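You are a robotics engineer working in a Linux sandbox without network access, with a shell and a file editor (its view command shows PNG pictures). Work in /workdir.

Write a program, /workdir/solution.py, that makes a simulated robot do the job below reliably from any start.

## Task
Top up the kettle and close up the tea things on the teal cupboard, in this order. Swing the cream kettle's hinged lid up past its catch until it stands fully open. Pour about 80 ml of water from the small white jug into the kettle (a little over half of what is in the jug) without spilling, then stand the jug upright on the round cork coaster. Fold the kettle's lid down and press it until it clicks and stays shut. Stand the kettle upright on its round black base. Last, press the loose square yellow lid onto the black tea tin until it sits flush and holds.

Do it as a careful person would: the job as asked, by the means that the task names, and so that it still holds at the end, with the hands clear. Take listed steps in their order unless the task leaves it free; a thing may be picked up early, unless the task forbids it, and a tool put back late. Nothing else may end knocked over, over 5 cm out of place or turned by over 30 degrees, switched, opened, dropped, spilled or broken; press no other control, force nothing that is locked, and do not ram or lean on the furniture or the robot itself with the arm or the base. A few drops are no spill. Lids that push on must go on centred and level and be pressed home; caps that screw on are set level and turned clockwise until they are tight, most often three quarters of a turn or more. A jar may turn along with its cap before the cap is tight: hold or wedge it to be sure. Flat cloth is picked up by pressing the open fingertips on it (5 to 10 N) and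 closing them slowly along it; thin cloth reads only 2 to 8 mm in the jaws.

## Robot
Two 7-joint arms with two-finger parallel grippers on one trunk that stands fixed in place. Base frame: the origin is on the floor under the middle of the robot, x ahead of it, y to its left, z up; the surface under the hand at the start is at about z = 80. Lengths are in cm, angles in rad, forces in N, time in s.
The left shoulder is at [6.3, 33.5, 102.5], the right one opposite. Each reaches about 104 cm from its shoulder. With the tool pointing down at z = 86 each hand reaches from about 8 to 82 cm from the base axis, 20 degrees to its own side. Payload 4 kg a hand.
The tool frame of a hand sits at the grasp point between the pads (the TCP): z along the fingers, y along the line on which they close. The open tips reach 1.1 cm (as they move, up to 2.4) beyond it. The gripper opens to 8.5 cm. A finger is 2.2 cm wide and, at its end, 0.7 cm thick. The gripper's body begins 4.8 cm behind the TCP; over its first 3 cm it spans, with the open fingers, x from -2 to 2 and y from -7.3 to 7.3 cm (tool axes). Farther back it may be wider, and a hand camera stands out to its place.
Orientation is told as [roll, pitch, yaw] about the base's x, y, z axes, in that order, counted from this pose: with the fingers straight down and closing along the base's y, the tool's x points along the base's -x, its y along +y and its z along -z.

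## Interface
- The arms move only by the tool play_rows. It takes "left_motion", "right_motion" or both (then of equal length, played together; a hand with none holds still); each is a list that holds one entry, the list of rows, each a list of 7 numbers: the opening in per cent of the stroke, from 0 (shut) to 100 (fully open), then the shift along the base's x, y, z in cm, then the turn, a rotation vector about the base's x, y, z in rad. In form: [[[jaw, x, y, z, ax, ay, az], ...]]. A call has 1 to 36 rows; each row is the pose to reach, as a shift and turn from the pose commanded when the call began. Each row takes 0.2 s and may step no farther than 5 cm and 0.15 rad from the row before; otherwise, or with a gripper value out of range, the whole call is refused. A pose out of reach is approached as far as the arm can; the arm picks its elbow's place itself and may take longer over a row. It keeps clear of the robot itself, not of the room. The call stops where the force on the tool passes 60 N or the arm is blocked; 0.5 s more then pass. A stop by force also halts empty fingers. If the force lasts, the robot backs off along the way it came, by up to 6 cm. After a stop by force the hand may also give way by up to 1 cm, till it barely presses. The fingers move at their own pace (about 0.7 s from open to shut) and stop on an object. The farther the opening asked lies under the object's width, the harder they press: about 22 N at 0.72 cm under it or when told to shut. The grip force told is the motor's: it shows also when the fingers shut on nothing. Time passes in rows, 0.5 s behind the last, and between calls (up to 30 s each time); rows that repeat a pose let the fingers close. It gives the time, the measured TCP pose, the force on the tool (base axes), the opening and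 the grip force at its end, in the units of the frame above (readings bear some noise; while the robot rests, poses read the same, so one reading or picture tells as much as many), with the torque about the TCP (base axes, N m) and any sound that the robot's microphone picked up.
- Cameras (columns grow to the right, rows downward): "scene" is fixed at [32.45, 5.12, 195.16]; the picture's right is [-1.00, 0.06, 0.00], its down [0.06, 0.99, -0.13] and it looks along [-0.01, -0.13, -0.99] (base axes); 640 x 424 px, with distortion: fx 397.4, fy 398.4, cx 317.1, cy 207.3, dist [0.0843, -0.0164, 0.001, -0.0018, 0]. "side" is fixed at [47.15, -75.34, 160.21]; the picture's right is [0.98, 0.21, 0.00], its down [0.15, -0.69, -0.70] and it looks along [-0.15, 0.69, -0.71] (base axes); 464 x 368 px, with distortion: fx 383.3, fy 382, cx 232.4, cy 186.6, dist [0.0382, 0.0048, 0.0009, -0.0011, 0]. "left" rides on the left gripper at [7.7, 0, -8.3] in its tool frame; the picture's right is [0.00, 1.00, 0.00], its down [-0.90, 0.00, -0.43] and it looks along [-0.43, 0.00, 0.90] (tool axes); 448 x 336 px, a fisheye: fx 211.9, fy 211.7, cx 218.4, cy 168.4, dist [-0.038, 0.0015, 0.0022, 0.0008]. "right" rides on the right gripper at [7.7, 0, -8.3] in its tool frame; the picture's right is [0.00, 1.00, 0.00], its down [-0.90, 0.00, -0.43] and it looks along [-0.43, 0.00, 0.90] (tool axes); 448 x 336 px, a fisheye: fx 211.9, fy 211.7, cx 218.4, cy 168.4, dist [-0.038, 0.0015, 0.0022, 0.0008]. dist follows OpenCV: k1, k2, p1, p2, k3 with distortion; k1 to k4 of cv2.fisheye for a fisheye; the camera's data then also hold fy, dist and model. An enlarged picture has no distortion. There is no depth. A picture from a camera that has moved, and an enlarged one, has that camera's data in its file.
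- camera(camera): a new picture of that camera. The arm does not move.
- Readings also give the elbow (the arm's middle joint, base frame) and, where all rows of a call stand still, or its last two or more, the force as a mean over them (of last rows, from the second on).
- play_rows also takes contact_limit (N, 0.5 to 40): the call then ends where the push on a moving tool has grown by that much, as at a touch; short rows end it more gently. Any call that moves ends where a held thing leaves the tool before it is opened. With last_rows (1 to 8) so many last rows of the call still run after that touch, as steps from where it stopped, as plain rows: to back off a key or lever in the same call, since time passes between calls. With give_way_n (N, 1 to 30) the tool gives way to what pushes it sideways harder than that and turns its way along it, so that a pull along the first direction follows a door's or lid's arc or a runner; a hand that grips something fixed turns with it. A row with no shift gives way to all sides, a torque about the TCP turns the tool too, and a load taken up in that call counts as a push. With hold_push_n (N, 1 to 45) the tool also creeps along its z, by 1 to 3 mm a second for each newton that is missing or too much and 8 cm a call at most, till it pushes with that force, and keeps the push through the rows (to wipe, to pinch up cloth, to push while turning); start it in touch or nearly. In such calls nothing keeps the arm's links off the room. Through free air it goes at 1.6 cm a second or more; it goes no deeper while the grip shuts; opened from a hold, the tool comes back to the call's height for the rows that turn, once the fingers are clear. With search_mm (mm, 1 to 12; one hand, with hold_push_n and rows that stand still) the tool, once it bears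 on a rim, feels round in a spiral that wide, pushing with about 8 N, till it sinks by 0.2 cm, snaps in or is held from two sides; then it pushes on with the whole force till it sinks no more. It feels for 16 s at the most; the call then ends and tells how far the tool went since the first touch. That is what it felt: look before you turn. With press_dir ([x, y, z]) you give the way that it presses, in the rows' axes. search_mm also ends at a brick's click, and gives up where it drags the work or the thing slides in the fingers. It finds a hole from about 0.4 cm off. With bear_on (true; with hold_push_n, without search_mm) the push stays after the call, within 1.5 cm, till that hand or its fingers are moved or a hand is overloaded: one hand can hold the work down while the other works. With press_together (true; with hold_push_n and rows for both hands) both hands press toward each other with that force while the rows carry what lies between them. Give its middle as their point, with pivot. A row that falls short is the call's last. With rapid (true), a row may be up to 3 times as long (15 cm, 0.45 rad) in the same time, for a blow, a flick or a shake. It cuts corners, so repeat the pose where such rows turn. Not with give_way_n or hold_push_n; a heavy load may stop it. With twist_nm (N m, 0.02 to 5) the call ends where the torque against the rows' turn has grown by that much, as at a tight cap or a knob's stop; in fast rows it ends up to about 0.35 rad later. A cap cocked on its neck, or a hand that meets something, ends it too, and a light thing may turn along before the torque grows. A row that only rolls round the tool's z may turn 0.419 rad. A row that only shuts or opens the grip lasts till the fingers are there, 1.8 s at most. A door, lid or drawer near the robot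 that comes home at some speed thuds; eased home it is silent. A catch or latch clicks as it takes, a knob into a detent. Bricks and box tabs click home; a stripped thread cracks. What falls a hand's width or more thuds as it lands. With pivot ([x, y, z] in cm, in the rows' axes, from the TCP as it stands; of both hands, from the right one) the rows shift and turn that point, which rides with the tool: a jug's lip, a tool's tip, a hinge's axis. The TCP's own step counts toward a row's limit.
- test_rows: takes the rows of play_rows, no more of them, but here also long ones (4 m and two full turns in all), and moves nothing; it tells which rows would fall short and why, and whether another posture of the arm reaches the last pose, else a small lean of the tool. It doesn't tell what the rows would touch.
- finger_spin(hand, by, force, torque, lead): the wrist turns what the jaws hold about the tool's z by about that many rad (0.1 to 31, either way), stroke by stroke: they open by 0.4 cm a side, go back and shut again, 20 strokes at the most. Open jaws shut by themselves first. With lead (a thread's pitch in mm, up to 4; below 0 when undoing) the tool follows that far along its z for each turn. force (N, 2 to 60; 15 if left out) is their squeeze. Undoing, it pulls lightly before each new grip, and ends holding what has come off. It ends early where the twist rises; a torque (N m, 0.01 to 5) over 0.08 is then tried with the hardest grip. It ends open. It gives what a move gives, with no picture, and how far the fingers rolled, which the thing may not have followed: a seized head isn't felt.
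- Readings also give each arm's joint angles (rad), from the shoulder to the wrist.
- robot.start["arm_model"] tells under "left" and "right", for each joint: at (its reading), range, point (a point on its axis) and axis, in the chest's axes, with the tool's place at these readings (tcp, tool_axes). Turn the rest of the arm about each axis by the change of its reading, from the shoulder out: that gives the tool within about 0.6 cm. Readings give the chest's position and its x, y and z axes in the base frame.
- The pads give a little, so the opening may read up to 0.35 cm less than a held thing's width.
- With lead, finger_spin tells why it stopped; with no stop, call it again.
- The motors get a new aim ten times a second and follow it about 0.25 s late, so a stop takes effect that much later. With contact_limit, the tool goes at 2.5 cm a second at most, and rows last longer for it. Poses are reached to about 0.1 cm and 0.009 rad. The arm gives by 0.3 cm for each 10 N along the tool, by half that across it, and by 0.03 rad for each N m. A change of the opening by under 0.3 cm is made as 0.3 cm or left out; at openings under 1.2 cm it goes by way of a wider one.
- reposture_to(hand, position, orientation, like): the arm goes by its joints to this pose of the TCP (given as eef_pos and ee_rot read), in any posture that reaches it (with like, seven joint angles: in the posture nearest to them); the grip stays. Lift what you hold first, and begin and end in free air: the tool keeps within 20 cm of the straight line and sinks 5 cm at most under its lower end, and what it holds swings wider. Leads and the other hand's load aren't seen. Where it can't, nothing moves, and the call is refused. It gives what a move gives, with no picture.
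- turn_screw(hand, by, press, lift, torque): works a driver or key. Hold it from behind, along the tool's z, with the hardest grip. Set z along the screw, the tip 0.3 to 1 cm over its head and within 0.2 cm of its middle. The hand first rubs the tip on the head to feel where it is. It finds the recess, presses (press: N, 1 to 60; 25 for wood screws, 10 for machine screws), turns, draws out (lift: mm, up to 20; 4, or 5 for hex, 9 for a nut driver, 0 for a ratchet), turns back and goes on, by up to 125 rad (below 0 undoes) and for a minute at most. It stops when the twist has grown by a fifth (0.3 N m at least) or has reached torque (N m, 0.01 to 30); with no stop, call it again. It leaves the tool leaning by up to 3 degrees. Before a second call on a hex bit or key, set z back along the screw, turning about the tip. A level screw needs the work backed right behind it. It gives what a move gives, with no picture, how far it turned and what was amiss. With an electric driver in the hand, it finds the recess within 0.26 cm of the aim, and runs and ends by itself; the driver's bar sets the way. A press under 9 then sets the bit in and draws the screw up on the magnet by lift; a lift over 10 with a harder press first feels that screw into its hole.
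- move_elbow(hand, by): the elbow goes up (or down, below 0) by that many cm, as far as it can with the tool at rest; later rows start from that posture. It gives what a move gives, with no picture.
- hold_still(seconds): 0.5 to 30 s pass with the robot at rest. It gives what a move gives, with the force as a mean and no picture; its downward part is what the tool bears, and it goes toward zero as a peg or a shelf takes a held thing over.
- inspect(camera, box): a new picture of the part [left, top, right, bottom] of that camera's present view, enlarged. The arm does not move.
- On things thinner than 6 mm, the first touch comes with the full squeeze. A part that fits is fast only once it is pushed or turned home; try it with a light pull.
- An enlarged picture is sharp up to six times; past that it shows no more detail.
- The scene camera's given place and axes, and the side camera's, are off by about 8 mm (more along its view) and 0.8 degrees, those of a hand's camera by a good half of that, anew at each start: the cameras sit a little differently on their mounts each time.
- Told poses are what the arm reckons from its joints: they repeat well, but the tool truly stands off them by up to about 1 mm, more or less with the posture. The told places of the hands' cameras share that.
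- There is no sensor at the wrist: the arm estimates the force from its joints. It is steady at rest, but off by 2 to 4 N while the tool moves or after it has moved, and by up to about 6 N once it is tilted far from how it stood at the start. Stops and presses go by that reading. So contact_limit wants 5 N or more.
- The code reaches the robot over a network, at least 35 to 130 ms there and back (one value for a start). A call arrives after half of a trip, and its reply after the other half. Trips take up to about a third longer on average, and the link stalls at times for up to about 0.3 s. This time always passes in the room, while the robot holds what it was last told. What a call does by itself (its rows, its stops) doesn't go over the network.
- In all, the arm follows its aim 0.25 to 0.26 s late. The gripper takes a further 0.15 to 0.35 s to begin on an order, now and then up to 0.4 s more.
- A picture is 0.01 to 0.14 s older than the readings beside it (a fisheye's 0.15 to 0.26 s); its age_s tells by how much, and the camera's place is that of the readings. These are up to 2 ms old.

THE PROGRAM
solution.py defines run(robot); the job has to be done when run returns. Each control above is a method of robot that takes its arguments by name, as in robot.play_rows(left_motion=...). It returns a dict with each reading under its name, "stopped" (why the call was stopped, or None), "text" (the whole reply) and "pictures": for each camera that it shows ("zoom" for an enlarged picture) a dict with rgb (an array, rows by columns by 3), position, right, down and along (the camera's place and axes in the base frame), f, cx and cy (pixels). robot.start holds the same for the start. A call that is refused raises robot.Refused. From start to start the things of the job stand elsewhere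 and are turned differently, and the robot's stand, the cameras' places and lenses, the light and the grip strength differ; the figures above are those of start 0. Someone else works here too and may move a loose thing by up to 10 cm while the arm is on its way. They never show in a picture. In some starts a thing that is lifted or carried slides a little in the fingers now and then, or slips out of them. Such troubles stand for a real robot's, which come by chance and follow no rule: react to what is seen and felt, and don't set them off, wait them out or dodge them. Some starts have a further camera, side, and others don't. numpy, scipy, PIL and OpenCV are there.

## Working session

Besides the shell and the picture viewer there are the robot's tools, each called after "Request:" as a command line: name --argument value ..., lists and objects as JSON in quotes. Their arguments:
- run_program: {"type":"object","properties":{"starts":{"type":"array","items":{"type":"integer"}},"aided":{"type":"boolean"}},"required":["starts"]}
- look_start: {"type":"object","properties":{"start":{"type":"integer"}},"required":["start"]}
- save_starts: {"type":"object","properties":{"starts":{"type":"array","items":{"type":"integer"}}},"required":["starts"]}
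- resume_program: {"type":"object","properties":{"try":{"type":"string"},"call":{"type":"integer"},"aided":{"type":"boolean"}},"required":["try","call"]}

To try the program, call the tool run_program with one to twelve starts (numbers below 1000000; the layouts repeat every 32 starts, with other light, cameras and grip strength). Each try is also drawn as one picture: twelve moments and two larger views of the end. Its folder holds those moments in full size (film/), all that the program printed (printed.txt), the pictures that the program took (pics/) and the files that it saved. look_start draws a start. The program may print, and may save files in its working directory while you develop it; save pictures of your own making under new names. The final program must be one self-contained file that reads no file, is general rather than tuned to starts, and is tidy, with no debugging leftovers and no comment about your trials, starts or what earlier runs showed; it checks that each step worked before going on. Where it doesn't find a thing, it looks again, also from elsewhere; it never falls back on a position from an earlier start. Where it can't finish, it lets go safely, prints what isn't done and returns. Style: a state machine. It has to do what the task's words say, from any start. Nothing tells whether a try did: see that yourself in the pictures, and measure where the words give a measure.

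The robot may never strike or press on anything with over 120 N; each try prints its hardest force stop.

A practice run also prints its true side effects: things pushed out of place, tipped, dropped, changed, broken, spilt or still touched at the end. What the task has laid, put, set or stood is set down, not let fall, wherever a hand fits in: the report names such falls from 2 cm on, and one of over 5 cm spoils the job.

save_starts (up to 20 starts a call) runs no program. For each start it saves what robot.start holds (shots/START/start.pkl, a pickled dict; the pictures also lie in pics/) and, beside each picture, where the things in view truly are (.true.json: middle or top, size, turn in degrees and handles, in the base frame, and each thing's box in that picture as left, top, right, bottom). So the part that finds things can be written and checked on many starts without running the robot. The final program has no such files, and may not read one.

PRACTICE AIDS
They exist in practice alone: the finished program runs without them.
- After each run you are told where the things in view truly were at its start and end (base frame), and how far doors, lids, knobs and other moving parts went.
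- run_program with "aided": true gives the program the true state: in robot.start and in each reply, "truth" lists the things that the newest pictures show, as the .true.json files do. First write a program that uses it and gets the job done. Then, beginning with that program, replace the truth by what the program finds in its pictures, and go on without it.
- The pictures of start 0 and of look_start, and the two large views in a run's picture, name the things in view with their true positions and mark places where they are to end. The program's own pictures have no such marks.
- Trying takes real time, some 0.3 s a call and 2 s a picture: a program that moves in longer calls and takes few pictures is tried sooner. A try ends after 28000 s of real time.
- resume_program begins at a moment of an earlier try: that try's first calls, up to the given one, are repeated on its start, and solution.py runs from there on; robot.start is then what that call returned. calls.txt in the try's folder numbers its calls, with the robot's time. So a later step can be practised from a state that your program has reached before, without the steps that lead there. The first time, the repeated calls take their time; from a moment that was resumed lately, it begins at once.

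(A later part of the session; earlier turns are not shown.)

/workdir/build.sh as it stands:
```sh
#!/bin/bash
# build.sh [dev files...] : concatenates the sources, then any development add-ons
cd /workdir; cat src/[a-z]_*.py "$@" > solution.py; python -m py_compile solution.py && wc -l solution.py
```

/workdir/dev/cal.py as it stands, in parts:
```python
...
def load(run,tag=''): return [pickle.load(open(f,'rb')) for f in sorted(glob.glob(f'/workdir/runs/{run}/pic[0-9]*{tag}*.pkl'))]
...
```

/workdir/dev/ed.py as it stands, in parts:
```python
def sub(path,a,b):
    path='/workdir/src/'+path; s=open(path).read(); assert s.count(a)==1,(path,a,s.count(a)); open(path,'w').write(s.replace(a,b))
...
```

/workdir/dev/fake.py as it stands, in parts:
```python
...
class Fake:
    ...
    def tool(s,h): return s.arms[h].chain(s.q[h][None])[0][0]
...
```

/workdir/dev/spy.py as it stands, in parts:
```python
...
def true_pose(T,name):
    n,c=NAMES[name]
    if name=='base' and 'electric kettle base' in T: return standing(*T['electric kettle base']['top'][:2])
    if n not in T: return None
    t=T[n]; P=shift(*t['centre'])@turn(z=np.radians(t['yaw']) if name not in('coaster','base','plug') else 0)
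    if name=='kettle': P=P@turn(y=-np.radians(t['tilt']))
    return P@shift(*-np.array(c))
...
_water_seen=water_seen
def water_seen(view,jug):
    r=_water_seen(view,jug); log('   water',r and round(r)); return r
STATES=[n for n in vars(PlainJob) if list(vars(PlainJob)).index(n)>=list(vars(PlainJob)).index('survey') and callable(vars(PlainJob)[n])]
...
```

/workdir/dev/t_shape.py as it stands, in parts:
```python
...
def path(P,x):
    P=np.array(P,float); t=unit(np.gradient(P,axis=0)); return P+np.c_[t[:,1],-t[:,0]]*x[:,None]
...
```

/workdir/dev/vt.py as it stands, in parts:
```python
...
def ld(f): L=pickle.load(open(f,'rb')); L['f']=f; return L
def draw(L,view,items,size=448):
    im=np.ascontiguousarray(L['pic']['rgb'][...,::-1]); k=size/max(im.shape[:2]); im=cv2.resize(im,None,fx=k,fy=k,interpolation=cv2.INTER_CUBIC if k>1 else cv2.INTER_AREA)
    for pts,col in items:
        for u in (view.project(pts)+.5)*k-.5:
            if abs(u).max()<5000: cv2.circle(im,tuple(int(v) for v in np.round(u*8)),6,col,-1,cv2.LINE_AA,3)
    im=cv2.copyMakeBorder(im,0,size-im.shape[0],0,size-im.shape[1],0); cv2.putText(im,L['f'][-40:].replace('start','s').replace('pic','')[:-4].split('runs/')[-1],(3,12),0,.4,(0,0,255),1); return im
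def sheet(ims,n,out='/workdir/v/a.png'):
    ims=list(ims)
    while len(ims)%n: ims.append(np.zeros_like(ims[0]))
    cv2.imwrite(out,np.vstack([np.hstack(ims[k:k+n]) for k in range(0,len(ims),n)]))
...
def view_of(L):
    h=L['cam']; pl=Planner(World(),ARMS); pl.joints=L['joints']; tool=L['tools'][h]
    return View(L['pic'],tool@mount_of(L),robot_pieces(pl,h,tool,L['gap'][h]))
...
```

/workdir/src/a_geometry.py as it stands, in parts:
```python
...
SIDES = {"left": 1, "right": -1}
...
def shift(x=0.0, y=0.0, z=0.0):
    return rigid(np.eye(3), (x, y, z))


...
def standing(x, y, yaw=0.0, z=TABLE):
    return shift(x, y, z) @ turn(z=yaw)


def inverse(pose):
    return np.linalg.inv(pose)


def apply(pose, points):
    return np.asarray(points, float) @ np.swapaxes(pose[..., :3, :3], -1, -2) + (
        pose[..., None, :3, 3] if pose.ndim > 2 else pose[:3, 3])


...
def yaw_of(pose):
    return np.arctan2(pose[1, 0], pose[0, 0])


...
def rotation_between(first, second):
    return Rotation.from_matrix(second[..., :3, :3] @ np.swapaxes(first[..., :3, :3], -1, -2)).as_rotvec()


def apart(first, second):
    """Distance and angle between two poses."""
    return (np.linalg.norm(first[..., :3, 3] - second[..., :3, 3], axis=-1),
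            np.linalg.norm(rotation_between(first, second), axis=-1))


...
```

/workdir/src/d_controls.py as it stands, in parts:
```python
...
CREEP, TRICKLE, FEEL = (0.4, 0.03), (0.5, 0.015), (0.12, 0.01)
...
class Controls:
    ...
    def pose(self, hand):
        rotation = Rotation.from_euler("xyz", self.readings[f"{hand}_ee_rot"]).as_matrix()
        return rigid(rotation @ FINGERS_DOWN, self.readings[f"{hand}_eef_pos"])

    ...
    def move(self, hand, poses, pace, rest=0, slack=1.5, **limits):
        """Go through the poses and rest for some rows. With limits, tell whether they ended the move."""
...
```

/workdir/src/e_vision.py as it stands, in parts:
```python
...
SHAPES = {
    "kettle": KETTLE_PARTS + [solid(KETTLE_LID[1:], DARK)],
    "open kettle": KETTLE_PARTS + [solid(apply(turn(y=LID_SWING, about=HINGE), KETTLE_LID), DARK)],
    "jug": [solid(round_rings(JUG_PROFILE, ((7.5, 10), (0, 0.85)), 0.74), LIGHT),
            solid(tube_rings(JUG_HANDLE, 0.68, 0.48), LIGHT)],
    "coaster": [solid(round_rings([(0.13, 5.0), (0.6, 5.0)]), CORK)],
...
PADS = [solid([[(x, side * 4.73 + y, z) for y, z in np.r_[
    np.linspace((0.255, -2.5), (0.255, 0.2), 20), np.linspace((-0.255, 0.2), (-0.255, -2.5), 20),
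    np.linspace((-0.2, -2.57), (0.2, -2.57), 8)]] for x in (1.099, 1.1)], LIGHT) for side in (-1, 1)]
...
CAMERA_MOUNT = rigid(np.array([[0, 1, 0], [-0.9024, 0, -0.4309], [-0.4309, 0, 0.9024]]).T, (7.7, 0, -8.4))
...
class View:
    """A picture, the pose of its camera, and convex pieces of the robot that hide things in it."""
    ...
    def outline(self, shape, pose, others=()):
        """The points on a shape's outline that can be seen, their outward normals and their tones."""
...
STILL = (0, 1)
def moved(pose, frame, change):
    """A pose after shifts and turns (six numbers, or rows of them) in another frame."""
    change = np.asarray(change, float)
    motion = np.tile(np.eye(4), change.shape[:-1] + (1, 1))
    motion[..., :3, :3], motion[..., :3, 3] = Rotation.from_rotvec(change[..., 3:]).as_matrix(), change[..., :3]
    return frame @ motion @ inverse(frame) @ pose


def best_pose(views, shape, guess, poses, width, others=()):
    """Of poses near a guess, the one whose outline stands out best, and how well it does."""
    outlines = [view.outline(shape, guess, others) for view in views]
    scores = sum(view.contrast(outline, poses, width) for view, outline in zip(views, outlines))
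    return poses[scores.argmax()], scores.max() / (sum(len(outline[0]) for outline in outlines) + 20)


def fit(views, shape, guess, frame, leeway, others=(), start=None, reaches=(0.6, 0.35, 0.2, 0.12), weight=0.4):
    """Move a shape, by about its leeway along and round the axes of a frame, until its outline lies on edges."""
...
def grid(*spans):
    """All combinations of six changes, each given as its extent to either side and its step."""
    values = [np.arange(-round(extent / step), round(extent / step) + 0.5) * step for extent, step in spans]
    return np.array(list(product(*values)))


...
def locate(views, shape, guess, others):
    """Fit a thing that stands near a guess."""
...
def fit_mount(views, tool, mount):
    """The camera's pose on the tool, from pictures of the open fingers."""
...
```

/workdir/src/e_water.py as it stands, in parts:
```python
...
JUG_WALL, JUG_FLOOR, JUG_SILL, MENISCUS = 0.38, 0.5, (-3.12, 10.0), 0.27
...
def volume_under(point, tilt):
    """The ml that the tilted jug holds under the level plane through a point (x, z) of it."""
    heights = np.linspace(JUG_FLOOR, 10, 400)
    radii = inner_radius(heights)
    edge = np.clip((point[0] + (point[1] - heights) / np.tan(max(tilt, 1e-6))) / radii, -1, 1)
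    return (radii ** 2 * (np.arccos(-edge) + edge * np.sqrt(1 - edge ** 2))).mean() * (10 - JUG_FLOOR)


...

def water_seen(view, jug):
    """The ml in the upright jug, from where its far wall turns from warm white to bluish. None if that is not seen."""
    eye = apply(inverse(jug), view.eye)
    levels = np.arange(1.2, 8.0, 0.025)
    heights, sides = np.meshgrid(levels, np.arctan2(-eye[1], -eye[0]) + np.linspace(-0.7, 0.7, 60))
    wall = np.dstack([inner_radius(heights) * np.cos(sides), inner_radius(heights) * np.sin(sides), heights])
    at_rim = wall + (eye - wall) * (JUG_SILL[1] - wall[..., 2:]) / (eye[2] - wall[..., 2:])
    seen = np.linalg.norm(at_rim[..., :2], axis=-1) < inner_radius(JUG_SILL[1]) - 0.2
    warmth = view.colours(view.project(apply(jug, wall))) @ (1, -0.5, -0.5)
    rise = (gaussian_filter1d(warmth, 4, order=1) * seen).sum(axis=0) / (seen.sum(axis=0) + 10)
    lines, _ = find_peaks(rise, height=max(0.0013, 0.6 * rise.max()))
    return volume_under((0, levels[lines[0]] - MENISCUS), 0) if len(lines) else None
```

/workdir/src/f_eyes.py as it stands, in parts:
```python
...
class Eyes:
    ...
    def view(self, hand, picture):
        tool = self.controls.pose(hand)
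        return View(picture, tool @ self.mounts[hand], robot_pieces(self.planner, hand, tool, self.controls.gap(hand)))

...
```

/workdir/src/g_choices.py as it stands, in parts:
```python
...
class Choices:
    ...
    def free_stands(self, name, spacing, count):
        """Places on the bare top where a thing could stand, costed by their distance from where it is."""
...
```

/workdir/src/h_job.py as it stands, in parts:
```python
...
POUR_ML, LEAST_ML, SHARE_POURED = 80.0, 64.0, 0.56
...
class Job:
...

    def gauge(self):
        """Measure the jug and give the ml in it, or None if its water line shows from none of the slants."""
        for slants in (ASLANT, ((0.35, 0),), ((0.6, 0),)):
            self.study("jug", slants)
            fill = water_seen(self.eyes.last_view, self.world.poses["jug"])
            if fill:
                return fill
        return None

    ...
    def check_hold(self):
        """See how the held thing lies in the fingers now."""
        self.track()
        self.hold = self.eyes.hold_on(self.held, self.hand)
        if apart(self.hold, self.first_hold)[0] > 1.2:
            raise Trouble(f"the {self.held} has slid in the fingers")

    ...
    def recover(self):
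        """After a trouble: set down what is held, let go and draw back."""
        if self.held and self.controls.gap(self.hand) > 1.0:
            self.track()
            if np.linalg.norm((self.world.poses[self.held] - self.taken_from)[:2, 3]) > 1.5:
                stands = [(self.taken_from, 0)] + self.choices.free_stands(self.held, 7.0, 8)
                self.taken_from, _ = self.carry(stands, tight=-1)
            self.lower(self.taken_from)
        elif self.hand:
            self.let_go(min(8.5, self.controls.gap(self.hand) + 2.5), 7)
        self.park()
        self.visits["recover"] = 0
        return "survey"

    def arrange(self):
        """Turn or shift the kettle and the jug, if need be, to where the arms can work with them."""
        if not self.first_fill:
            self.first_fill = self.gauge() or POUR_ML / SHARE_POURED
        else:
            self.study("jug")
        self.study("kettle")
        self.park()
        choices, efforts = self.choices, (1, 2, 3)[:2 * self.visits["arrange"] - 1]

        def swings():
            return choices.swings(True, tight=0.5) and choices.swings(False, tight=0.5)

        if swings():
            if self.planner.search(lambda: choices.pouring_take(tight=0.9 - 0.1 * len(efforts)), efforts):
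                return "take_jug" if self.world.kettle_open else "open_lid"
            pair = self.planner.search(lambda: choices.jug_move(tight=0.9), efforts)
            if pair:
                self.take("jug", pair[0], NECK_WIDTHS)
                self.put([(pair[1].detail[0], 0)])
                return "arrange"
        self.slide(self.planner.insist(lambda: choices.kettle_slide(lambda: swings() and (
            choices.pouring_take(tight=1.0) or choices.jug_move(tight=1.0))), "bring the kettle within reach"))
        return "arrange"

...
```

```bash
cd /workdir; cat > /tmp/a.py <<'E'
exec(open('/workdir/dev/vt.py').read())
d='/workdir/runs/038_start121/'
ims=[]
for n in (47,48,49,50,51,52,55,60):
    L=ld(glob.glob(d+'pic%03d_*'%n)[0]); v=view_of(L); name=L['tag'].split('_')[1]; P=true_pose(L['truth'],name)
    ims.append(draw(L,v,[(apply(P,v.outline(SHAPES[name],P)[0]),(0,255,0))],400))
for n in (0,1,2,3):
    L=ld(glob.glob(d+'pic%03d_*'%n)[0]); h=L['cam']; m=pickle.load(open(d+'state167.pkl','rb'))['mounts'][h]; T=L['tools'][h]; v=View(L['pic'],T@m)
    ims.append(draw(L,v,[(apply(T,v.outline(PADS,T)[0]),(0,255,0))],400)); print(h,(m-CAMERA_MOUNT)[:3,3],np.degrees(rotation_between(CAMERA_MOUNT,m)))
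sheet(ims,4)
E
python /tmp/a.py; grep -E "^   0[0-4][0-9] " runs/038_start121/log.txt | cut -c1-140; for s in 110 119 120 122 123 124 125 126 127; do grep -E "held_lid|correction_tin" runs/038_start$s/log.txt | sed -n 2,3p | cut -c1-130; done
```

```text
left [-0.59  0.2   0.98] [0.01 0.12 0.2 ]
left [-0.59  0.2   0.98] [0.01 0.12 0.2 ]
right [ 0.34 -0.49 -0.55] [-0.05 -0.26 -0.15]
right [ 0.34 -0.49 -0.55] [-0.05 -0.26 -0.15]
   008 l study_jug (35.2 10.3 80.0 y173 t0) s0.60/80 err [0.17 0.08 0.  ] y0 true tilt 0
   009 l study_kettle (53.9 -8.5 80.0 y1 t0) s0.61/100 err [-0.1   0.04  0.  ] y-1 true tilt 0
   010 r correction_jug (34.9 10.2 80.0 y173 t0) s1.00/79 err [-0.07 -0.02  0.  ] y0 true tilt 0
   011 r held_jug (34.8 10.1 82.0 y173 t1) moved 0.1/0 gap 6.14 s0.97/72 err [-0.03 -0.02 -0.01] y0 true tilt 1
   012 r held_jug (37.4 12.0 82.0 y150 t0) moved 0.0/0 gap 6.14 s0.96/72 err [-0.03 -0.02 -0.09] y-0 true tilt 0
   013 r study_jug (37.5 12.0 80.0 y150 t0) s0.95/77 err [-0.1   0.02  0.  ] y-0 true tilt 0
   014 r study_kettle (54.0 -8.5 80.0 y2 t0) s0.89/87 err [0.01 0.07 0.  ] y-0 true tilt 0
   015 r correction_kettle (53.9 -8.6 80.0 y2 t0) s0.89/98 err [-0.15 -0.03  0.  ] y-0 true tilt 0
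   016 r study_kettle (54.0 -8.5 80.0 y2 t0) s0.92/130 err [-0.01  0.08  0.  ] y-0 true tilt 0
   017 r study_coaster (31.5 25.5 80.0 y133 t0) s1.00/48 err [0.04 0.09 0.  ] y0 true tilt 0
   018 l correction_jug (37.7 12.3 80.0 y150 t0) s0.70/107 err [0.14 0.27 0.  ] y0 true tilt 0
   019 l held_jug (37.7 12.4 82.1 y149 t1) moved 0.2/1 gap 7.10 s0.93/63 err [0.22 0.34 0.24] y-1 true tilt 1
   020 l correction_kettle (54.0 -8.5 80.0 y3 t0) s0.82/50 err [-0.05  0.18 -0.  ] y1 true tilt 0
   021 l held_jug (45.9 -13.2 102.1 y-148 t0) moved 0.0/0 gap 7.10 s0.70/63 err [-0.25  0.36  0.23] y-0 true tilt 0
   022 l held_jug (45.6 -13.2 101.6 y-147 t4) moved 0.8/4 gap 6.88 s0.78/60 err [-0.21  0.36  0.25] y-0 true tilt 4
   023 l correction_kettle (53.9 -8.5 80.0 y4 t0) s0.80/40 err [-0.06  0.21 -0.  ] y2 true tilt 0
   024 l held_jug (44.9 -11.4 102.1 y-162 t0) moved 0.0/0 gap 6.88 s0.75/63 err [-0.18  0.42  0.13] y0 true tilt 0
   025 l held_jug (45.0 -11.4 102.2 y-161 t0) moved 0.0/0 gap 6.88 s0.76/62 err [-0.18  0.38  0.22] y0 true tilt 0
   026 l held_jug (37.8 12.7 81.8 y149 t4) moved 0.6/5 gap 6.77 s0.88/63 err [0.16 0.44 0.21] y-1 true tilt 4
   027 l study_jug (37.7 11.9 80.0 y150 t0) s0.59/95 err [ 0.1  -0.01  0.  ] y-0 true tilt 0
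   028 l study_coaster (31.6 25.4 80.0 y133 t0) s0.57/48 err [0.09 0.03 0.  ] y0 true tilt 0
   029 l correction_jug (37.6 11.8 80.0 y150 t0) s0.64/78 err [ 0.04 -0.07  0.  ] y0 true tilt 0
   030 l held_jug (37.6 11.9 82.4 y150 t0) moved 0.4/0 gap 6.14 s1.00/60 err [ 0.11 -0.01  0.39] y1 true tilt 0
   031 l correction_coaster (31.5 25.4 80.0 y133 t0) s0.85/27 err [ 0.03 -0.04  0.  ] y0 true tilt 0
   032 l held_jug (31.8 25.6 82.2 y-167 t2) moved 0.5/2 gap 6.14 s0.94/69 err [ 0.11 -0.18  0.44] y5 true tilt 2 !!
   033 l study_jug (31.7 25.6 80.6 y-173 t0) s0.64/73 err [0.22 0.14 0.  ] y-1 true tilt 0
   034 l confirm_coaster (31.7 25.6 80.0 y133 t0) s1.00/31 err [0.17 0.16 0.  ] y0 true tilt 0
   035 r correction_kettle (53.8 -8.6 80.0 y2 t0) s0.93/141 err [-0.17 -0.03 -0.  ] y-0 true tilt 0
   036 r study_kettle (53.8 -8.7 80.0 y2 t0) s0.88/89 err [-0.03  0.03 -0.  ] y-0 true tilt 0
   037 r study_base (52.2 -34.5 80.0 y-6 t0) s0.87/48 err [0.16 0.06 0.  ] y0 true tilt 0
   038 r correction_kettle (53.5 -8.8 80.0 y2 t0) s0.91/65 err [-0.26 -0.06 -0.  ] y-0 true tilt 0
   040 r held_kettle (56.2 -9.0 87.1 y2 t29) moved 1.0/3 gap 2.37 s0.54/103+0.90/20 err [-0.33  0.04 -0.09] y0 true tilt 30
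   041 l correction_base (52.2 -34.5 80.0 y-6 t0) s0.77/30 err [0.16 0.06 0.  ] y0 true tilt 0
   043 r held_kettle (52.5 -34.3 87.3 y-111 t32) moved 0.5/2 gap 2.37 s0.69/27+0.60/21 err [ 0.07 -0.   -0.03] y-0 true tilt 31
   044 r study_kettle (52.1 -34.5 81.6 y-111 t0) s0.76/147 err [-0.08  0.14 -0.01] y-1 true tilt 0
   045 l confirm_base (52.2 -34.5 80.0 y-6 t0) s0.87/15 err [0.16 0.06 0.  ] y0 true tilt 0
   046 r study_base (52.1 -34.4 80.0 y-6 t0) s0.64/21 err [0.08 0.18 0.  ] y0 true tilt 0
   047 l study_lid (46.3 27.1 80.0 y90 t0) s0.63/92 err [0.27 0.06 0.  ] y0 true tilt 0
   048 l study_tin (62.4 18.5 80.0 y162 t0) s0.61/64 err [0.   0.1  0.03] y0 true tilt 0
   049 l correction_lid (46.1 27.3 80.0 y89 t0) s0.52/88 err [0.15 0.27 0.  ] y-1 true tilt 0
   038 l correction_tin (62.8 19.1 80.0 y74 t0) s0.80/20 err [-0.05  0.06  0.03] y-1 true tilt 0
   039 l held_lid (63.0 19.0 92.5 y75 t1) moved 0.6/0 gap 8.16 s0.94/63 err [0.04 0.   0.01] y-0 true tilt 2
   041 r correction_tin (54.7 8.6 80.0 y-6 t0) s1.00/27 err [-0.02 -0.05  0.03] y0 true tilt 0
   042 l held_lid (54.7 8.5 93.1 y85 t0) moved 0.1/1 gap 8.17 s0.95/66 err [ 0.01  0.03 -0.06] y1 true tilt 0
   053 l correction_tin (62.3 26.5 80.0 y161 t0) s0.95/19 err [0.02 0.06 0.03] y-0 true tilt 0
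   054 l held_lid (62.5 26.3 93.1 y161 t2) moved 0.1/2 gap 8.16 s0.98/66 err [0.13 0.01 0.02] y1 true tilt 0
   042 r correction_tin (57.9 8.1 80.0 y94 t0) s0.97/35 err [-0.01 -0.07  0.03] y0 true tilt 0
   043 l held_lid (57.9 8.1 93.1 y4 t1) moved 0.0/1 gap 8.16 s0.96/69 err [-0.01 -0.09 -0.04] y0 true tilt 1
   055 r correction_tin (58.0 17.6 80.0 y11 t0) s0.97/35 err [ 0.06 -0.    0.03] y0 true tilt 0
   056 l held_lid (58.0 17.7 92.9 y11 t0) moved 0.3/0 gap 8.18 s0.99/66 err [-0.04 -0.04 -0.01] y-0 true tilt 0
   041 r correction_tin (52.1 9.8 80.0 y65 t0) s1.00/27 err [ 0.08 -0.11  0.03] y-0 true tilt 0
   042 l held_lid (52.1 9.8 93.1 y65 t1) moved 0.0/1 gap 8.15 s0.90/64 err [-0.01 -0.06 -0.02] y-0 true tilt 1
   044 l correction_tin (64.7 32.2 80.0 y-6 t0) s1.00/22 err [-0.09  0.    0.03] y0 true tilt 0
   045 l held_lid (65.0 32.1 93.1 y84 t2) moved 0.1/2 gap 8.16 s1.00/65 err [0.09 0.02 0.02] y0 true tilt 0
   043 l held_lid (56.9 28.2 93.1 y83 t1) moved 0.1/1 gap 8.15 s0.97/69 err [ 0.1  -0.06  0.01] y0 true tilt 1
   044 l held_lid (56.6 28.3 90.3 y83 t2) moved 0.1/1 gap 8.15 s1.00/66 err [-0.03 -0.03  0.02] y1 true tilt 2
   042 l correction_tin (48.6 16.9 80.0 y116 t0) s0.89/19 err [0.07 0.06 0.03] y-0 true tilt 0
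   043 l held_lid (48.6 16.7 93.1 y116 t0) moved 0.0/0 gap 8.15 s0.96/68 err [-0.    0.01  0.07] y-0 true tilt 0
```

View /workdir/v/a.png

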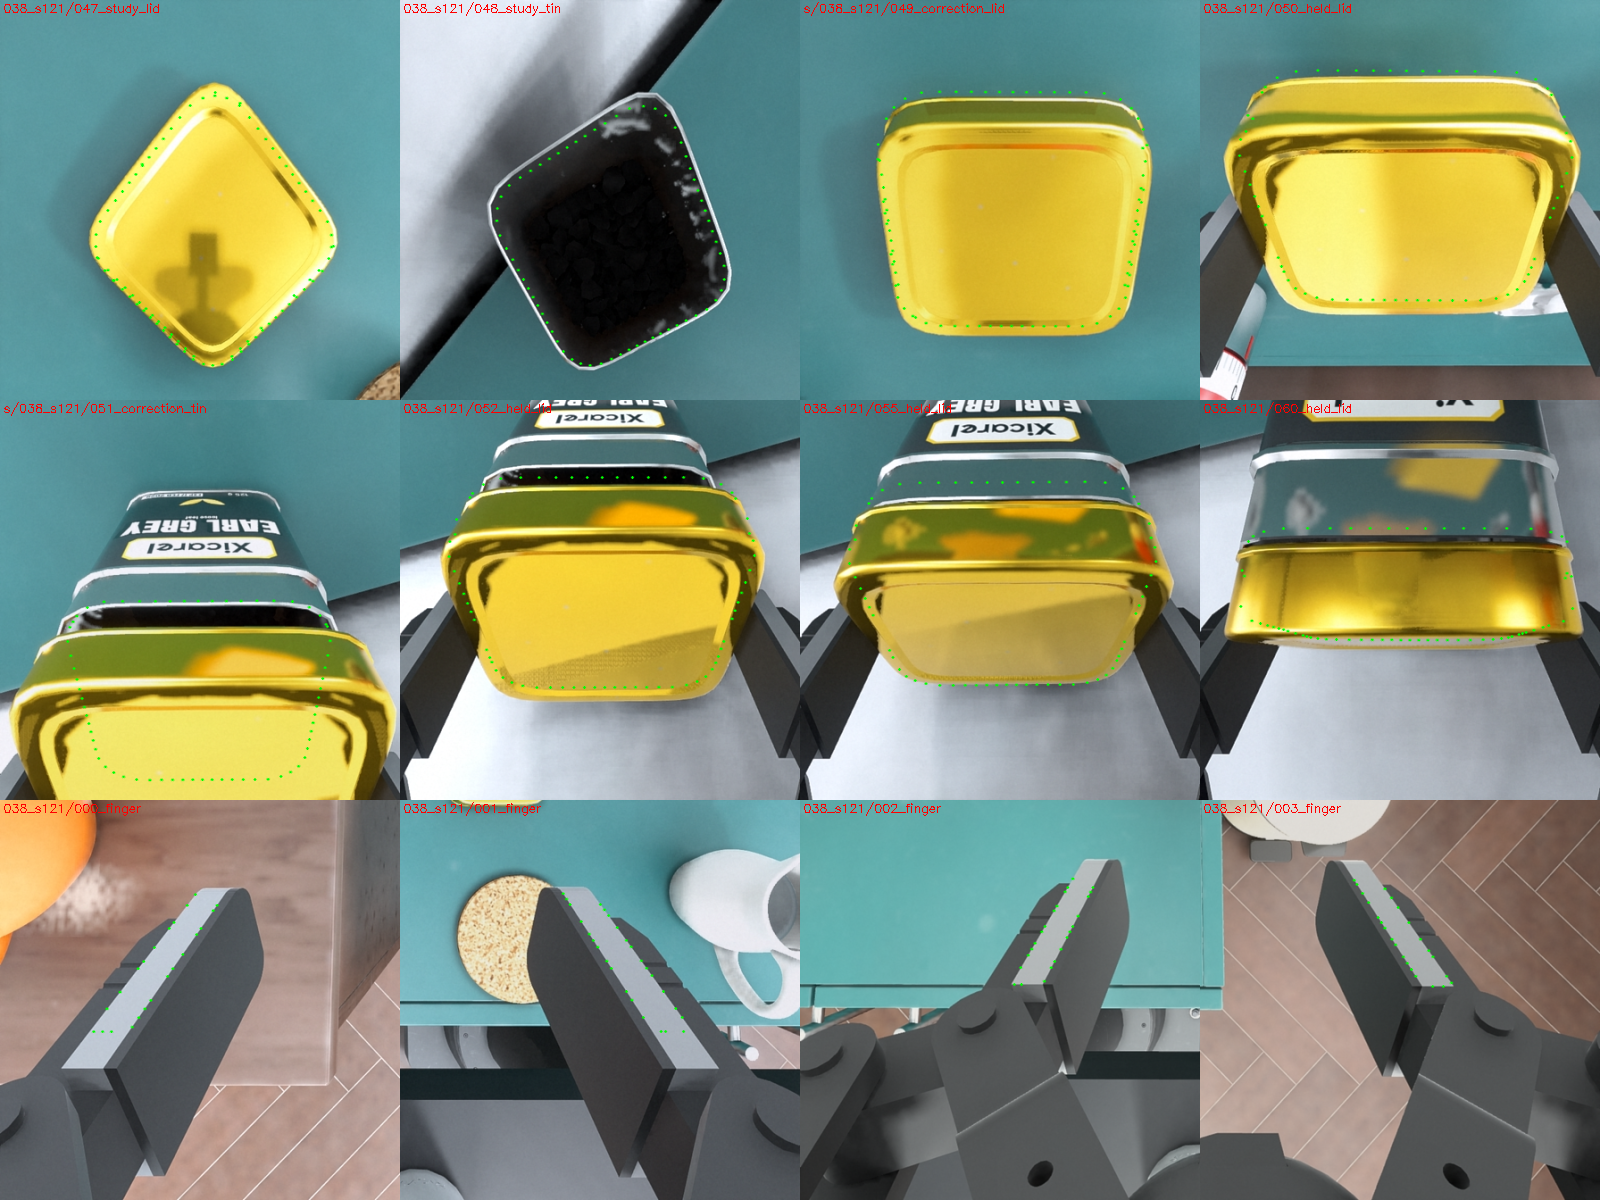

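```bash
cd /workdir; grep -n -B7 -A5 "left the tool" runs/038_start121/log.txt | cut -c1-150;  grep -E "correction_tin|study_tin" runs/038_start121/log.txt | cut -c1-130; cat > /tmp/a.py <<'E'
exec(open('/workdir/dev/vt.py').read())
def fit2(views,tool,mount):
    camera = tool @ mount
    start, sc = best_pose(views, PADS, tool, moved(tool, camera, grid((1.8,.1),(1.8,.1),(2.8,.1), *[STILL] * 3)), 0.1)
    seen = fit(views, PADS, tool, camera, [0.5] * 3 + [0.008] * 3, (), start, (0.25, 0.15, 0.08, 0.04, 0.03, 0.03), 1.0)
    return inverse(seen.pose) @ camera,seen,sc
for d in sorted(glob.glob('/workdir/runs/03[2568]_*')):
    out=d[-12:]
    for h in SIDES:
        l=[x for x in map(ld,sorted(glob.glob(d+'/pic*finger.pkl'))) if x['cam']==h]; tool=l[0]['tools'][h]; V=[View(x['pic'],tool@CAMERA_MOUNT) for x in l]
        a=fit_mount(V,tool,CAMERA_MOUNT); t=time.time(); b,s,sc=fit2(V,tool,CAMERA_MOUNT)
        out+=' %s %s d%.2f s%.2f/%d sc%.2f'%(h[0],(inverse(CAMERA_MOUNT)@b)[:3,3],np.linalg.norm((a-b)[:3,3]),s.support,s.count,sc)
    print(out,'%.1f'%(time.time()-t),flush=True)
E
python /tmp/a.py
```

```text
231-   145 l held_lid (62.1 18.2 92.0 y72 t0) moved 0.1/0 gap 8.18 s0.98/51 err [ 0.37 -0.17  1.41] y0 true tilt 20 !!
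232-     ~ 560 stopped in row 7 (left hand): the force on the tool changed by as much as was asked; the commanded pose now lies on the row's line, as 
233-   146 l held_lid (62.9 18.5 92.1 y72 t1) moved 0.1/1 gap 8.18 s1.00/47 err [ 0.45 -0.19  1.56] y0 true tilt 21 !!
234-     ~ 564 stopped in row 7 (left hand): the force on the tool changed by as much as was asked; the commanded pose now lies on the row's line, as 
235-   147 l held_lid (62.2 18.8 92.0 y72 t0) moved 0.1/0 gap 8.18 s1.00/46 err [ 0.28 -0.14  1.44] y0 true tilt 20 !!
236-  TROUBLE the yellow lid does not go down over the tin
237-recover call 566 t1086
238:     ~ 567 stopped in row 13 (left hand): the held thing left the tool; the commanded pose is now the measured one
239-  TROUBLE the thing slipped out of the fingers
240-recover call 567 t1090
241-     ~ 568 stopped in row 4 (left hand): the force on the tool changed by as much as was asked; the commanded pose now lies on the row's line, as 
242-survey call 574 t1117
243-set_lid call 588 t1137
   048 l study_tin (62.4 18.5 80.0 y162 t0) s0.61/64 err [0.   0.1  0.03] y0 true tilt 0
   051 l correction_tin (62.6 18.5 80.0 y162 t0) s1.00/17 err [0.17 0.07 0.03] y0 true tilt 0
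   083 l study_tin (62.4 18.5 80.0 y162 t0) s0.52/64 err [-0.02  0.1   0.03] y0 true tilt 0
   086 l correction_tin (62.5 18.4 80.0 y162 t0) s0.79/19 err [0.13 0.03 0.03] y0 true tilt 0
   118 l study_tin (62.3 18.5 80.0 y162 t0) s0.60/64 err [-0.04  0.11  0.03] y0 true tilt 0
   121 l correction_tin (62.4 18.4 80.0 y162 t0) s0.78/18 err [0.13 0.05 0.03] y0 true tilt 0Traceback (most recent call last):
  File "/tmp/a.py", line 11, in <module>
    a=fit_mount(V,tool,CAMERA_MOUNT); t=time.time(); b,s,sc=fit2(V,tool,CAMERA_MOUNT)
                                                            ~~~~^^^^^^^^^^^^^^^^^^^^^
  File "/tmp/a.py", line 4, in fit2
    start, sc = best_pose(views, PADS, tool, moved(tool, camera, grid((1.8,.1),(1.8,.1),(2.8,.1), *[STILL] * 3)), 0.1)
                ~~~~~~~~~^^^^^^^^^^^^^^^^^^^^^^^^^^^^^^^^^^^^^^^^^^^^^^^^^^^^^^^^^^^^^^^^^^^^^^^^^^^^^^^^^^^^^^^^^^^^^
  File "<string>", line 844, in best_pose
  File "<string>", line 844, in <genexpr>
  File "<string>", line 801, in contrast
  File "<string>", line 801, in <genexpr>
  File "<string>", line 750, in colours
cv2.error: OpenCV(4.12.0) /io/opencv/modules/imgproc/src/imgwarp.cpp:1713: error: (-215:Assertion failed) dst.cols < SHRT_MAX && dst.rows < SHRT_MAX && src.cols < SHRT_MAX && src.rows < SHRT_MAX in function 'remap'
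```

```bash
cd /workdir; cat > /tmp/a.py <<'E'
exec(open('/workdir/dev/vt.py').read())
def fit2(views,tool,mount):
    camera, start = tool @ mount, tool
    for spans in ([(2.0,.1),(2.0,.1),(2.4,.8)], [(.1,.05),(.1,.05),(3.0,.05)]):
        start, sc = best_pose(views, PADS, start, moved(start, tool, grid(*spans, *[STILL] * 3)), 0.1)
    seen = fit(views, PADS, tool, camera, [0.5] * 3 + [0.008] * 3, (), start, (0.25, 0.15, 0.08, 0.04, 0.03, 0.03), 1.0)
    return inverse(seen.pose) @ camera,seen,sc
for d in sorted(glob.glob('/workdir/runs/03[2568]_*')):
    out=d[-12:]
    for h in SIDES:
        l=[x for x in map(ld,sorted(glob.glob(d+'/pic*finger.pkl'))) if x['cam']==h]; tool=l[0]['tools'][h]; V=[View(x['pic'],tool@CAMERA_MOUNT) for x in l]
        a=fit_mount(V,tool,CAMERA_MOUNT); t=time.time(); b,s,sc=fit2(V,tool,CAMERA_MOUNT)
        out+=' %s %s d%.2f s%.2f/%d sc%.2f'%(h[0],(inverse(CAMERA_MOUNT)@b)[:3,3],np.linalg.norm((a-b)[:3,3]),s.support,s.count,sc)
    print(out,'%.1f'%(time.time()-t),flush=True)
E
python /tmp/a.py
```

```text
/032_start67 l [0.07 0.01 0.47] d0.00 s0.96/46 sc0.71 r [-0.25 -0.38  0.28] d0.00 s0.97/49 sc0.67 0.1
/032_start72 l [0.21 0.21 0.57] d0.00 s0.99/49 sc0.64 r [ 0.39 -0.   -0.51] d0.00 s0.95/50 sc0.67 0.1
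/032_start74 l [-0.16 -0.08  0.52] d0.00 s0.97/42 sc0.68 r [-0.23 -0.03  0.35] d0.00 s0.96/46 sc0.70 0.1
/032_start76 l [-0.3  -0.11 -0.53] d0.00 s0.96/46 sc0.66 r [-0.05  0.22 -0.77] d0.00 s0.96/46 sc0.70 0.1
/032_start80 l [-0.54 -0.15 -0.36] d0.00 s0.97/50 sc0.69 r [-0.01  0.12 -0.35] d0.00 s0.97/46 sc0.66 0.1
/032_start82 l [0.19 0.2  0.01] d0.00 s0.96/48 sc0.64 r [ 0.2  -0.46  0.6 ] d0.00 s0.94/51 sc0.68 0.1
035_start100 l [-0.3  -0.36  0.12] d0.01 s0.98/46 sc0.66 r [ 0.27 -0.28  0.15] d0.00 s0.96/50 sc0.68 0.1
035_start101 l [-0.16 -0.34 -0.07] d0.00 s0.95/47 sc0.69 r [ 0.11 -0.   -0.3 ] d0.01 s0.91/49 sc0.68 0.1
035_start102 l [ 0.18 -0.26  0.1 ] d0.00 s0.95/45 sc0.67 r [0.59 0.06 0.38] d0.00 s0.98/45 sc0.69 0.1
035_start103 l [ 0.11  0.16 -0.48] d0.00 s0.98/44 sc0.66 r [-0.14  0.03  0.08] d0.00 s0.96/49 sc0.66 0.1
035_start105 l [-0.06 -0.48  1.23] d0.00 s0.96/50 sc0.64 r [0.43 0.11 0.31] d0.00 s0.96/47 sc0.67 0.1
035_start107 l [0.15 0.27 0.02] d0.00 s0.97/44 sc0.64 r [-0.33  0.34 -0.37] d0.00 s0.94/48 sc0.69 0.1
/035_start96 l [-0.24 -0.79 -1.06] d0.00 s0.97/48 sc0.67 r [-0.14 -0.05  0.67] d0.00 s0.93/43 sc0.68 0.1
/035_start97 l [-0.31 -0.6  -0.43] d0.00 s0.97/49 sc0.70 r [-0.1   0.23  0.14] d0.00 s1.00/49 sc0.71 0.1
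036_start109 l [ 0.26 -0.66 -0.75] d0.00 s0.96/49 sc0.68 r [ 0.23 -0.08 -0.17] d0.00 s1.00/47 sc0.66 0.1
036_start110 l [-0.69 -0.48 -0.29] d0.00 s0.97/45 sc0.68 r [-0.31 -0.53  0.55] d0.00 s0.97/48 sc0.69 0.1
036_start111 l [ 0.16 -0.49  0.19] d0.00 s0.96/50 sc0.66 r [-0.37 -0.    0.86] d0.00 s0.97/45 sc0.68 0.1
036_start113 l [-0.23 -0.13 -0.16] d0.00 s0.97/44 sc0.68 r [0.08 0.18 0.41] d0.00 s0.95/46 sc0.68 0.1
036_start115 l [-0.01 -0.14  0.05] d0.00 s0.96/53 sc0.68 r [ 0.3  -0.68 -0.46] d0.00 s0.97/50 sc0.65 0.1
036_start116 l [-0.31  0.18  0.13] d0.00 s0.94/48 sc0.68 r [-0.31  0.    0.11] d0.00 s0.97/50 sc0.69 0.1
036_start117 l [ 0.25 -0.33 -0.8 ] d0.00 s0.95/51 sc0.66 r [-0.04 -0.64  0.29] d0.00 s0.95/52 sc0.68 0.1
036_start118 l [-0.08 -0.38 -0.32] d0.00 s0.97/49 sc0.67 r [-0.54 -0.22 -0.36] d0.00 s0.98/48 sc0.69 0.1
036_start119 l [ 0.05 -0.33  0.32] d0.00 s0.96/49 sc0.68 r [-0.26  0.27 -0.06] d0.00 s0.98/47 sc0.64 0.1
038_start110 l [-0.69 -0.48 -0.29] d0.00 s0.97/45 sc0.68 r [-0.32 -0.53  0.55] d0.00 s0.97/47 sc0.69 0.1
038_start119 l [ 0.05 -0.33  0.32] d0.00 s0.96/49 sc0.70 r [-0.26  0.28 -0.06] d0.01 s0.98/46 sc0.64 0.1
038_start120 l [ 0.07 -0.33 -0.44] d0.01 s0.96/47 sc0.68 r [ 0.03 -0.07  0.27] d0.00 s0.95/48 sc0.68 0.1
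038_start121 l [ 0.2  -0.12  1.6 ] d0.51 s0.98/46 sc0.69 r [-0.49 -0.07 -0.65] d0.00 s0.97/48 sc0.69 0.1
038_start122 l [-0.08 -0.53  1.04] d0.00 s0.97/46 sc0.66 r [-0.28  0.12 -0.2 ] d0.00 s0.99/50 sc0.69 0.1
038_start123 l [-0.49 -0.27  0.55] d0.00 s0.99/49 sc0.70 r [ 0.55 -0.18 -0.42] d0.01 s0.95/48 sc0.70 0.1
038_start124 l [0.05 0.04 0.18] d0.00 s0.98/44 sc0.68 r [ 0.03  0.45 -0.2 ] d0.00 s0.98/45 sc0.67 0.1
038_start125 l [-0.26 -1.02  0.56] d0.00 s0.96/45 sc0.70 r [ 0.01 -0.15  0.16] d0.00 s0.95/50 sc0.68 0.1
038_start126 l [-0.17 -0.32  0.95] d0.00 s0.96/50 sc0.68 r [-0.1  -0.    0.09] d0.00 s0.99/50 sc0.69 0.1
038_start127 l [ 0.07 -0.23  0.05] d0.00 s0.95/49 sc0.70 r [-0.64 -0.18 -0.2 ] d0.00 s0.97/49 sc0.68 0.1
```

```bash
cd /workdir; python - <<'E'
import sys; sys.path.insert(0,'/workdir/dev')
from ed import *
sub('e_vision.py','''    camera = tool @ mount
    start, _ = best_pose(views, PADS, tool, moved(tool, camera, grid(*[(1.3, 0.1)] * 3, *[STILL] * 3)), 0.1)
''','''    camera, start = tool @ mount, tool
    for spans in ([(2.0, 0.1), (2.0, 0.1), (2.4, 0.8)], [(0.1, 0.05), (0.1, 0.05), (3.0, 0.05)]):
        start, _ = best_pose(views, PADS, start, moved(start, tool, grid(*spans, STILL, STILL, STILL)), 0.1)
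''')
H='h_job.py'
sub(H,'''        if apart(self.hold, self.first_hold)[0] > 1.2:
''','''        distance, angle = apart(self.hold, self.first_hold)
        if distance > 1.2 or (self.held == "lid" and angle > 0.35):
''')
sub(H,'''                stands = [(self.taken_from, 0)] + self.choices.free_stands(self.held, 7.0, 8)
''','''                self.controls.move(self.hand, [shift(z=3) @ self.controls.pose(self.hand)], CREEP, slack=4)
                stands = [(self.taken_from, 0)] + self.choices.free_stands(self.held, 7.0, 8)
''')
sub(H,'''    def gauge(self):
        """Measure the jug and give the ml in it, or None if its water line shows from none of the slants."""
''','''    def gauge(self, least, most):
        """Measure the jug and give the ml in it, or None if no water line within those bounds shows from any slant."""
''')
sub(H,'''            if fill:
                return fill''','''            if fill and least < fill < most:
                return fill''')
sub(H,'''self.gauge() or POUR_ML / SHARE_POURED''','''self.gauge(1.4 * POUR_ML, 2.15 * POUR_ML) or POUR_ML / SHARE_POURED''')
sub(H,'''        fill = self.gauge()
''','''        fill = self.gauge(0, self.first_fill + 10)
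''')
E
awk 'length>120{print FILENAME":"FNR": "$0}' src/*; grep -h "held_lid" runs/03[568]_*/log.txt | grep -v "^$" | awk '{print $10}' | cut -d/ -f2 | sort -n | uniq -c | tr '\n' ';'; grep -A22 -m1 "set_lid call" runs/038_start110/log.txt | grep held_lid | cut -c1-130
cat > /tmp/a.py <<'E'
exec(open('/workdir/dev/vt.py').read())
d='/workdir/runs/038_start120/'
ims=[]
for f in sorted(glob.glob(d+'pic*study_jug*')):
    L=ld(f); v=view_of(L); P=true_pose(L['truth'],'jug'); print(f[-22:],water_seen(v,P)); ims.append(draw(L,v,[],400))
sheet(ims,5)
E
python /tmp/a.py; ./build.sh dev/spy.py
```

```text
     84 0;     50 1;     17 2;      5 3;      3 4;      2 5;      1 6;      1 10;      1 11;      1 12;      2 13;      1 14;   037 l held_lid (46.0 27.0 83.0 y180 t0) moved 0.1/0 gap 8.16 s0.95/66 err [-0.   -0.02  0.06] y-0 true tilt 1
   039 l held_lid (63.0 19.0 92.5 y75 t1) moved 0.6/0 gap 8.16 s0.94/63 err [0.04 0.   0.01] y-0 true tilt 2
   040 l held_lid (62.9 19.0 91.1 y74 t3) moved 0.0/3 gap 8.16 s0.98/61 err [-0.04 -0.02 -0.02] y-1 true tilt 4
   041 l held_lid (62.7 18.9 91.2 y75 t0) moved 0.0/0 gap 8.16 s0.98/64 err [-0.07  0.03 -0.08] y-0 true tilt 0
   042 l held_lid (63.0 19.0 91.2 y74 t1) moved 0.0/1 gap 8.16 s0.98/61 err [-0.02  0.01  0.01] y-1 true tilt 0
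   043 l held_lid (62.7 19.1 91.3 y74 t0) moved 0.0/0 gap 8.16 s0.98/61 err [-0.04  0.02 -0.04] y-1 true tilt 0
   044 l held_lid (62.9 19.2 91.3 y74 t0) moved 0.0/0 gap 8.16 s0.98/62 err [-0.03  0.03 -0.02] y-1 true tilt 1
   045 l held_lid (62.7 18.9 90.4 y74 t10) moved 0.2/10 gap 8.16 s0.97/65 err [-0.04 -0.01 -0.03] y-1 true tilt 10
   046 l held_lid (62.6 19.0 90.3 y75 t0) moved 0.0/0 gap 8.16 s0.97/65 err [-0.07  0.01  0.04] y-0 true tilt 1
0/pic008_study_jug.pkl 143.32243288063788
0/pic013_study_jug.pkl None
0/pic025_study_jug.pkl 176.57517666014658
0/pic027_study_jug.pkl 76.0022646312118
0/pic036_study_jug.pkl 54.415550692491536
1838 solution.py
```

View /workdir/v/a.png

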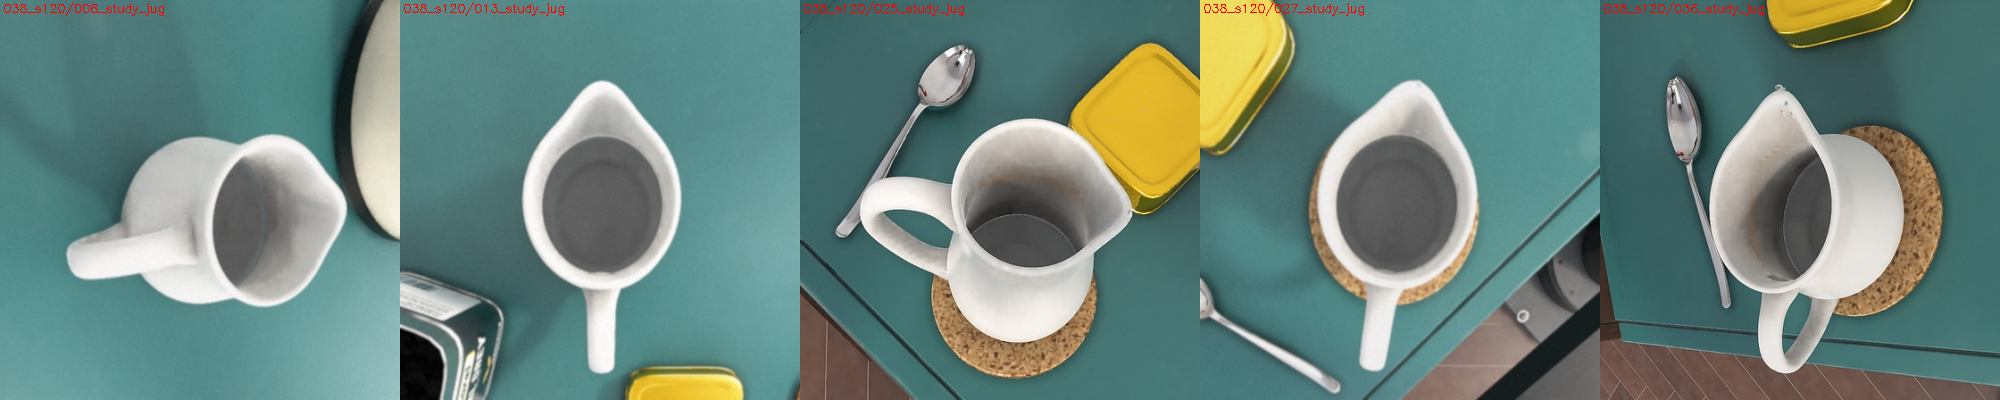

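```bash
cd /workdir; python - <<'E'
import sys; sys.path.insert(0,'/workdir/dev')
from ed import *
sub('e_water.py','''def water_seen(view, jug):
    """The ml in the upright jug, from where its far wall turns from warm white to bluish. None if that is not seen."""
    eye = apply(inverse(jug), view.eye)
    levels = np.arange(1.2, 8.0, 0.025)
''','''def water_seen(view, jug, least, most):
    """The ml in the upright jug, from where its far wall turns from warm white to bluish. None if that is not seen."""
    eye = apply(inverse(jug), view.eye)
    levels = np.arange(1.2, 8.0, 0.025)
    volumes = np.array([volume_under((0, level - MENISCUS), 0) for level in levels])
''')
sub('e_water.py','''    lines, _ = find_peaks(rise, height=max(0.0013, 0.6 * rise.max()))
    return volume_under((0, levels[lines[0]] - MENISCUS), 0) if len(lines) else None
''','''    likely = (least < volumes) & (volumes < most)
    lines, _ = find_peaks(rise[likely], height=max(0.0013, 0.6 * rise[likely].max()))
    return volumes[likely][lines[0]] if len(lines) else None
''')
H='h_job.py'
sub(H,'''self.world.poses["jug"])
            if fill and least < fill < most:''','''self.world.poses["jug"], least, most)
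            if fill:''')
sub(H,'2.15 * POUR_ML','2.1 * POUR_ML')
E
sed -i 's/^def water_seen(view,jug):/def water_seen(*a):/; s/r=_water_seen(view,jug)/r=_water_seen(*a)/' dev/spy.py
cat > /tmp/a.py <<'E'
exec(open('/workdir/dev/vt.py').read())
import re
for d in sorted(glob.glob('/workdir/runs/03[2568]_*')):
    log=open(d+'/log.txt').read(); out=d[-12:]
    for k,(n,x,y,z,yaw,w) in enumerate(re.findall(r'(\d\d\d) . study_jug \((\S+) (\S+) (\S+) y(\S+) t0\).*\n   water (\S+)',log)):
        L=ld(d+f'/pic{n}_study_jug.pkl'); v=view_of(L); P=L['poses']['jug']; P=locate([v],SHAPES['jug'],P,[]).pose; P=standing(*P[:2,3],yaw_of(P),float(z))
        r=water_seen(v,P,*((112,168) if k==0 else (0,150))); out+=' %s>%s'%(w,r and round(r))
    print(out,flush=True)
E
python /tmp/a.py | paste - - 
```

```text
/032_start67 140>140 67>67	/032_start72 142>142 65>65
/032_start74 140>140 64>64	/032_start76 140>140 64>64
/032_start80 142>142 65>65	/032_start82 140>140 64>64 61>61
035_start100 140>140 56>56	035_start101 139>139 57>57
035_start102 140>140 58>58	035_start103 141>141 57>57
035_start105 140>140 57>57	035_start107 138>138 56>56
/035_start96 140>140 55>55	/035_start97 140>140 57>57
036_start109 141>141 57>57	036_start110 140>140 57>57
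036_start111 140>140 59>59	036_start113 140>140 60>60
036_start115 138>138 57>57	036_start116 140>140 60>60
036_start117 139>139 58>58	036_start118 139>139 58>58
036_start119 140>140	038_start110 140>140 58>58
038_start119 140>140 59>59	038_start120 142>142 178>60 57>57
038_start121 153>153 76>76 74>74	038_start122 139>139 57>57
038_start123 140>140 60>60 60>60	038_start124 140>140 59>59
038_start125 140>140 64>64	038_start126 139>139 57>57
038_start127 139>139 57>57	
```

```bash
cd /workdir; awk 'length>120{print FILENAME":"FNR": "$0}' src/*; ./build.sh dev/spy.py
```

```text
1840 solution.py
```

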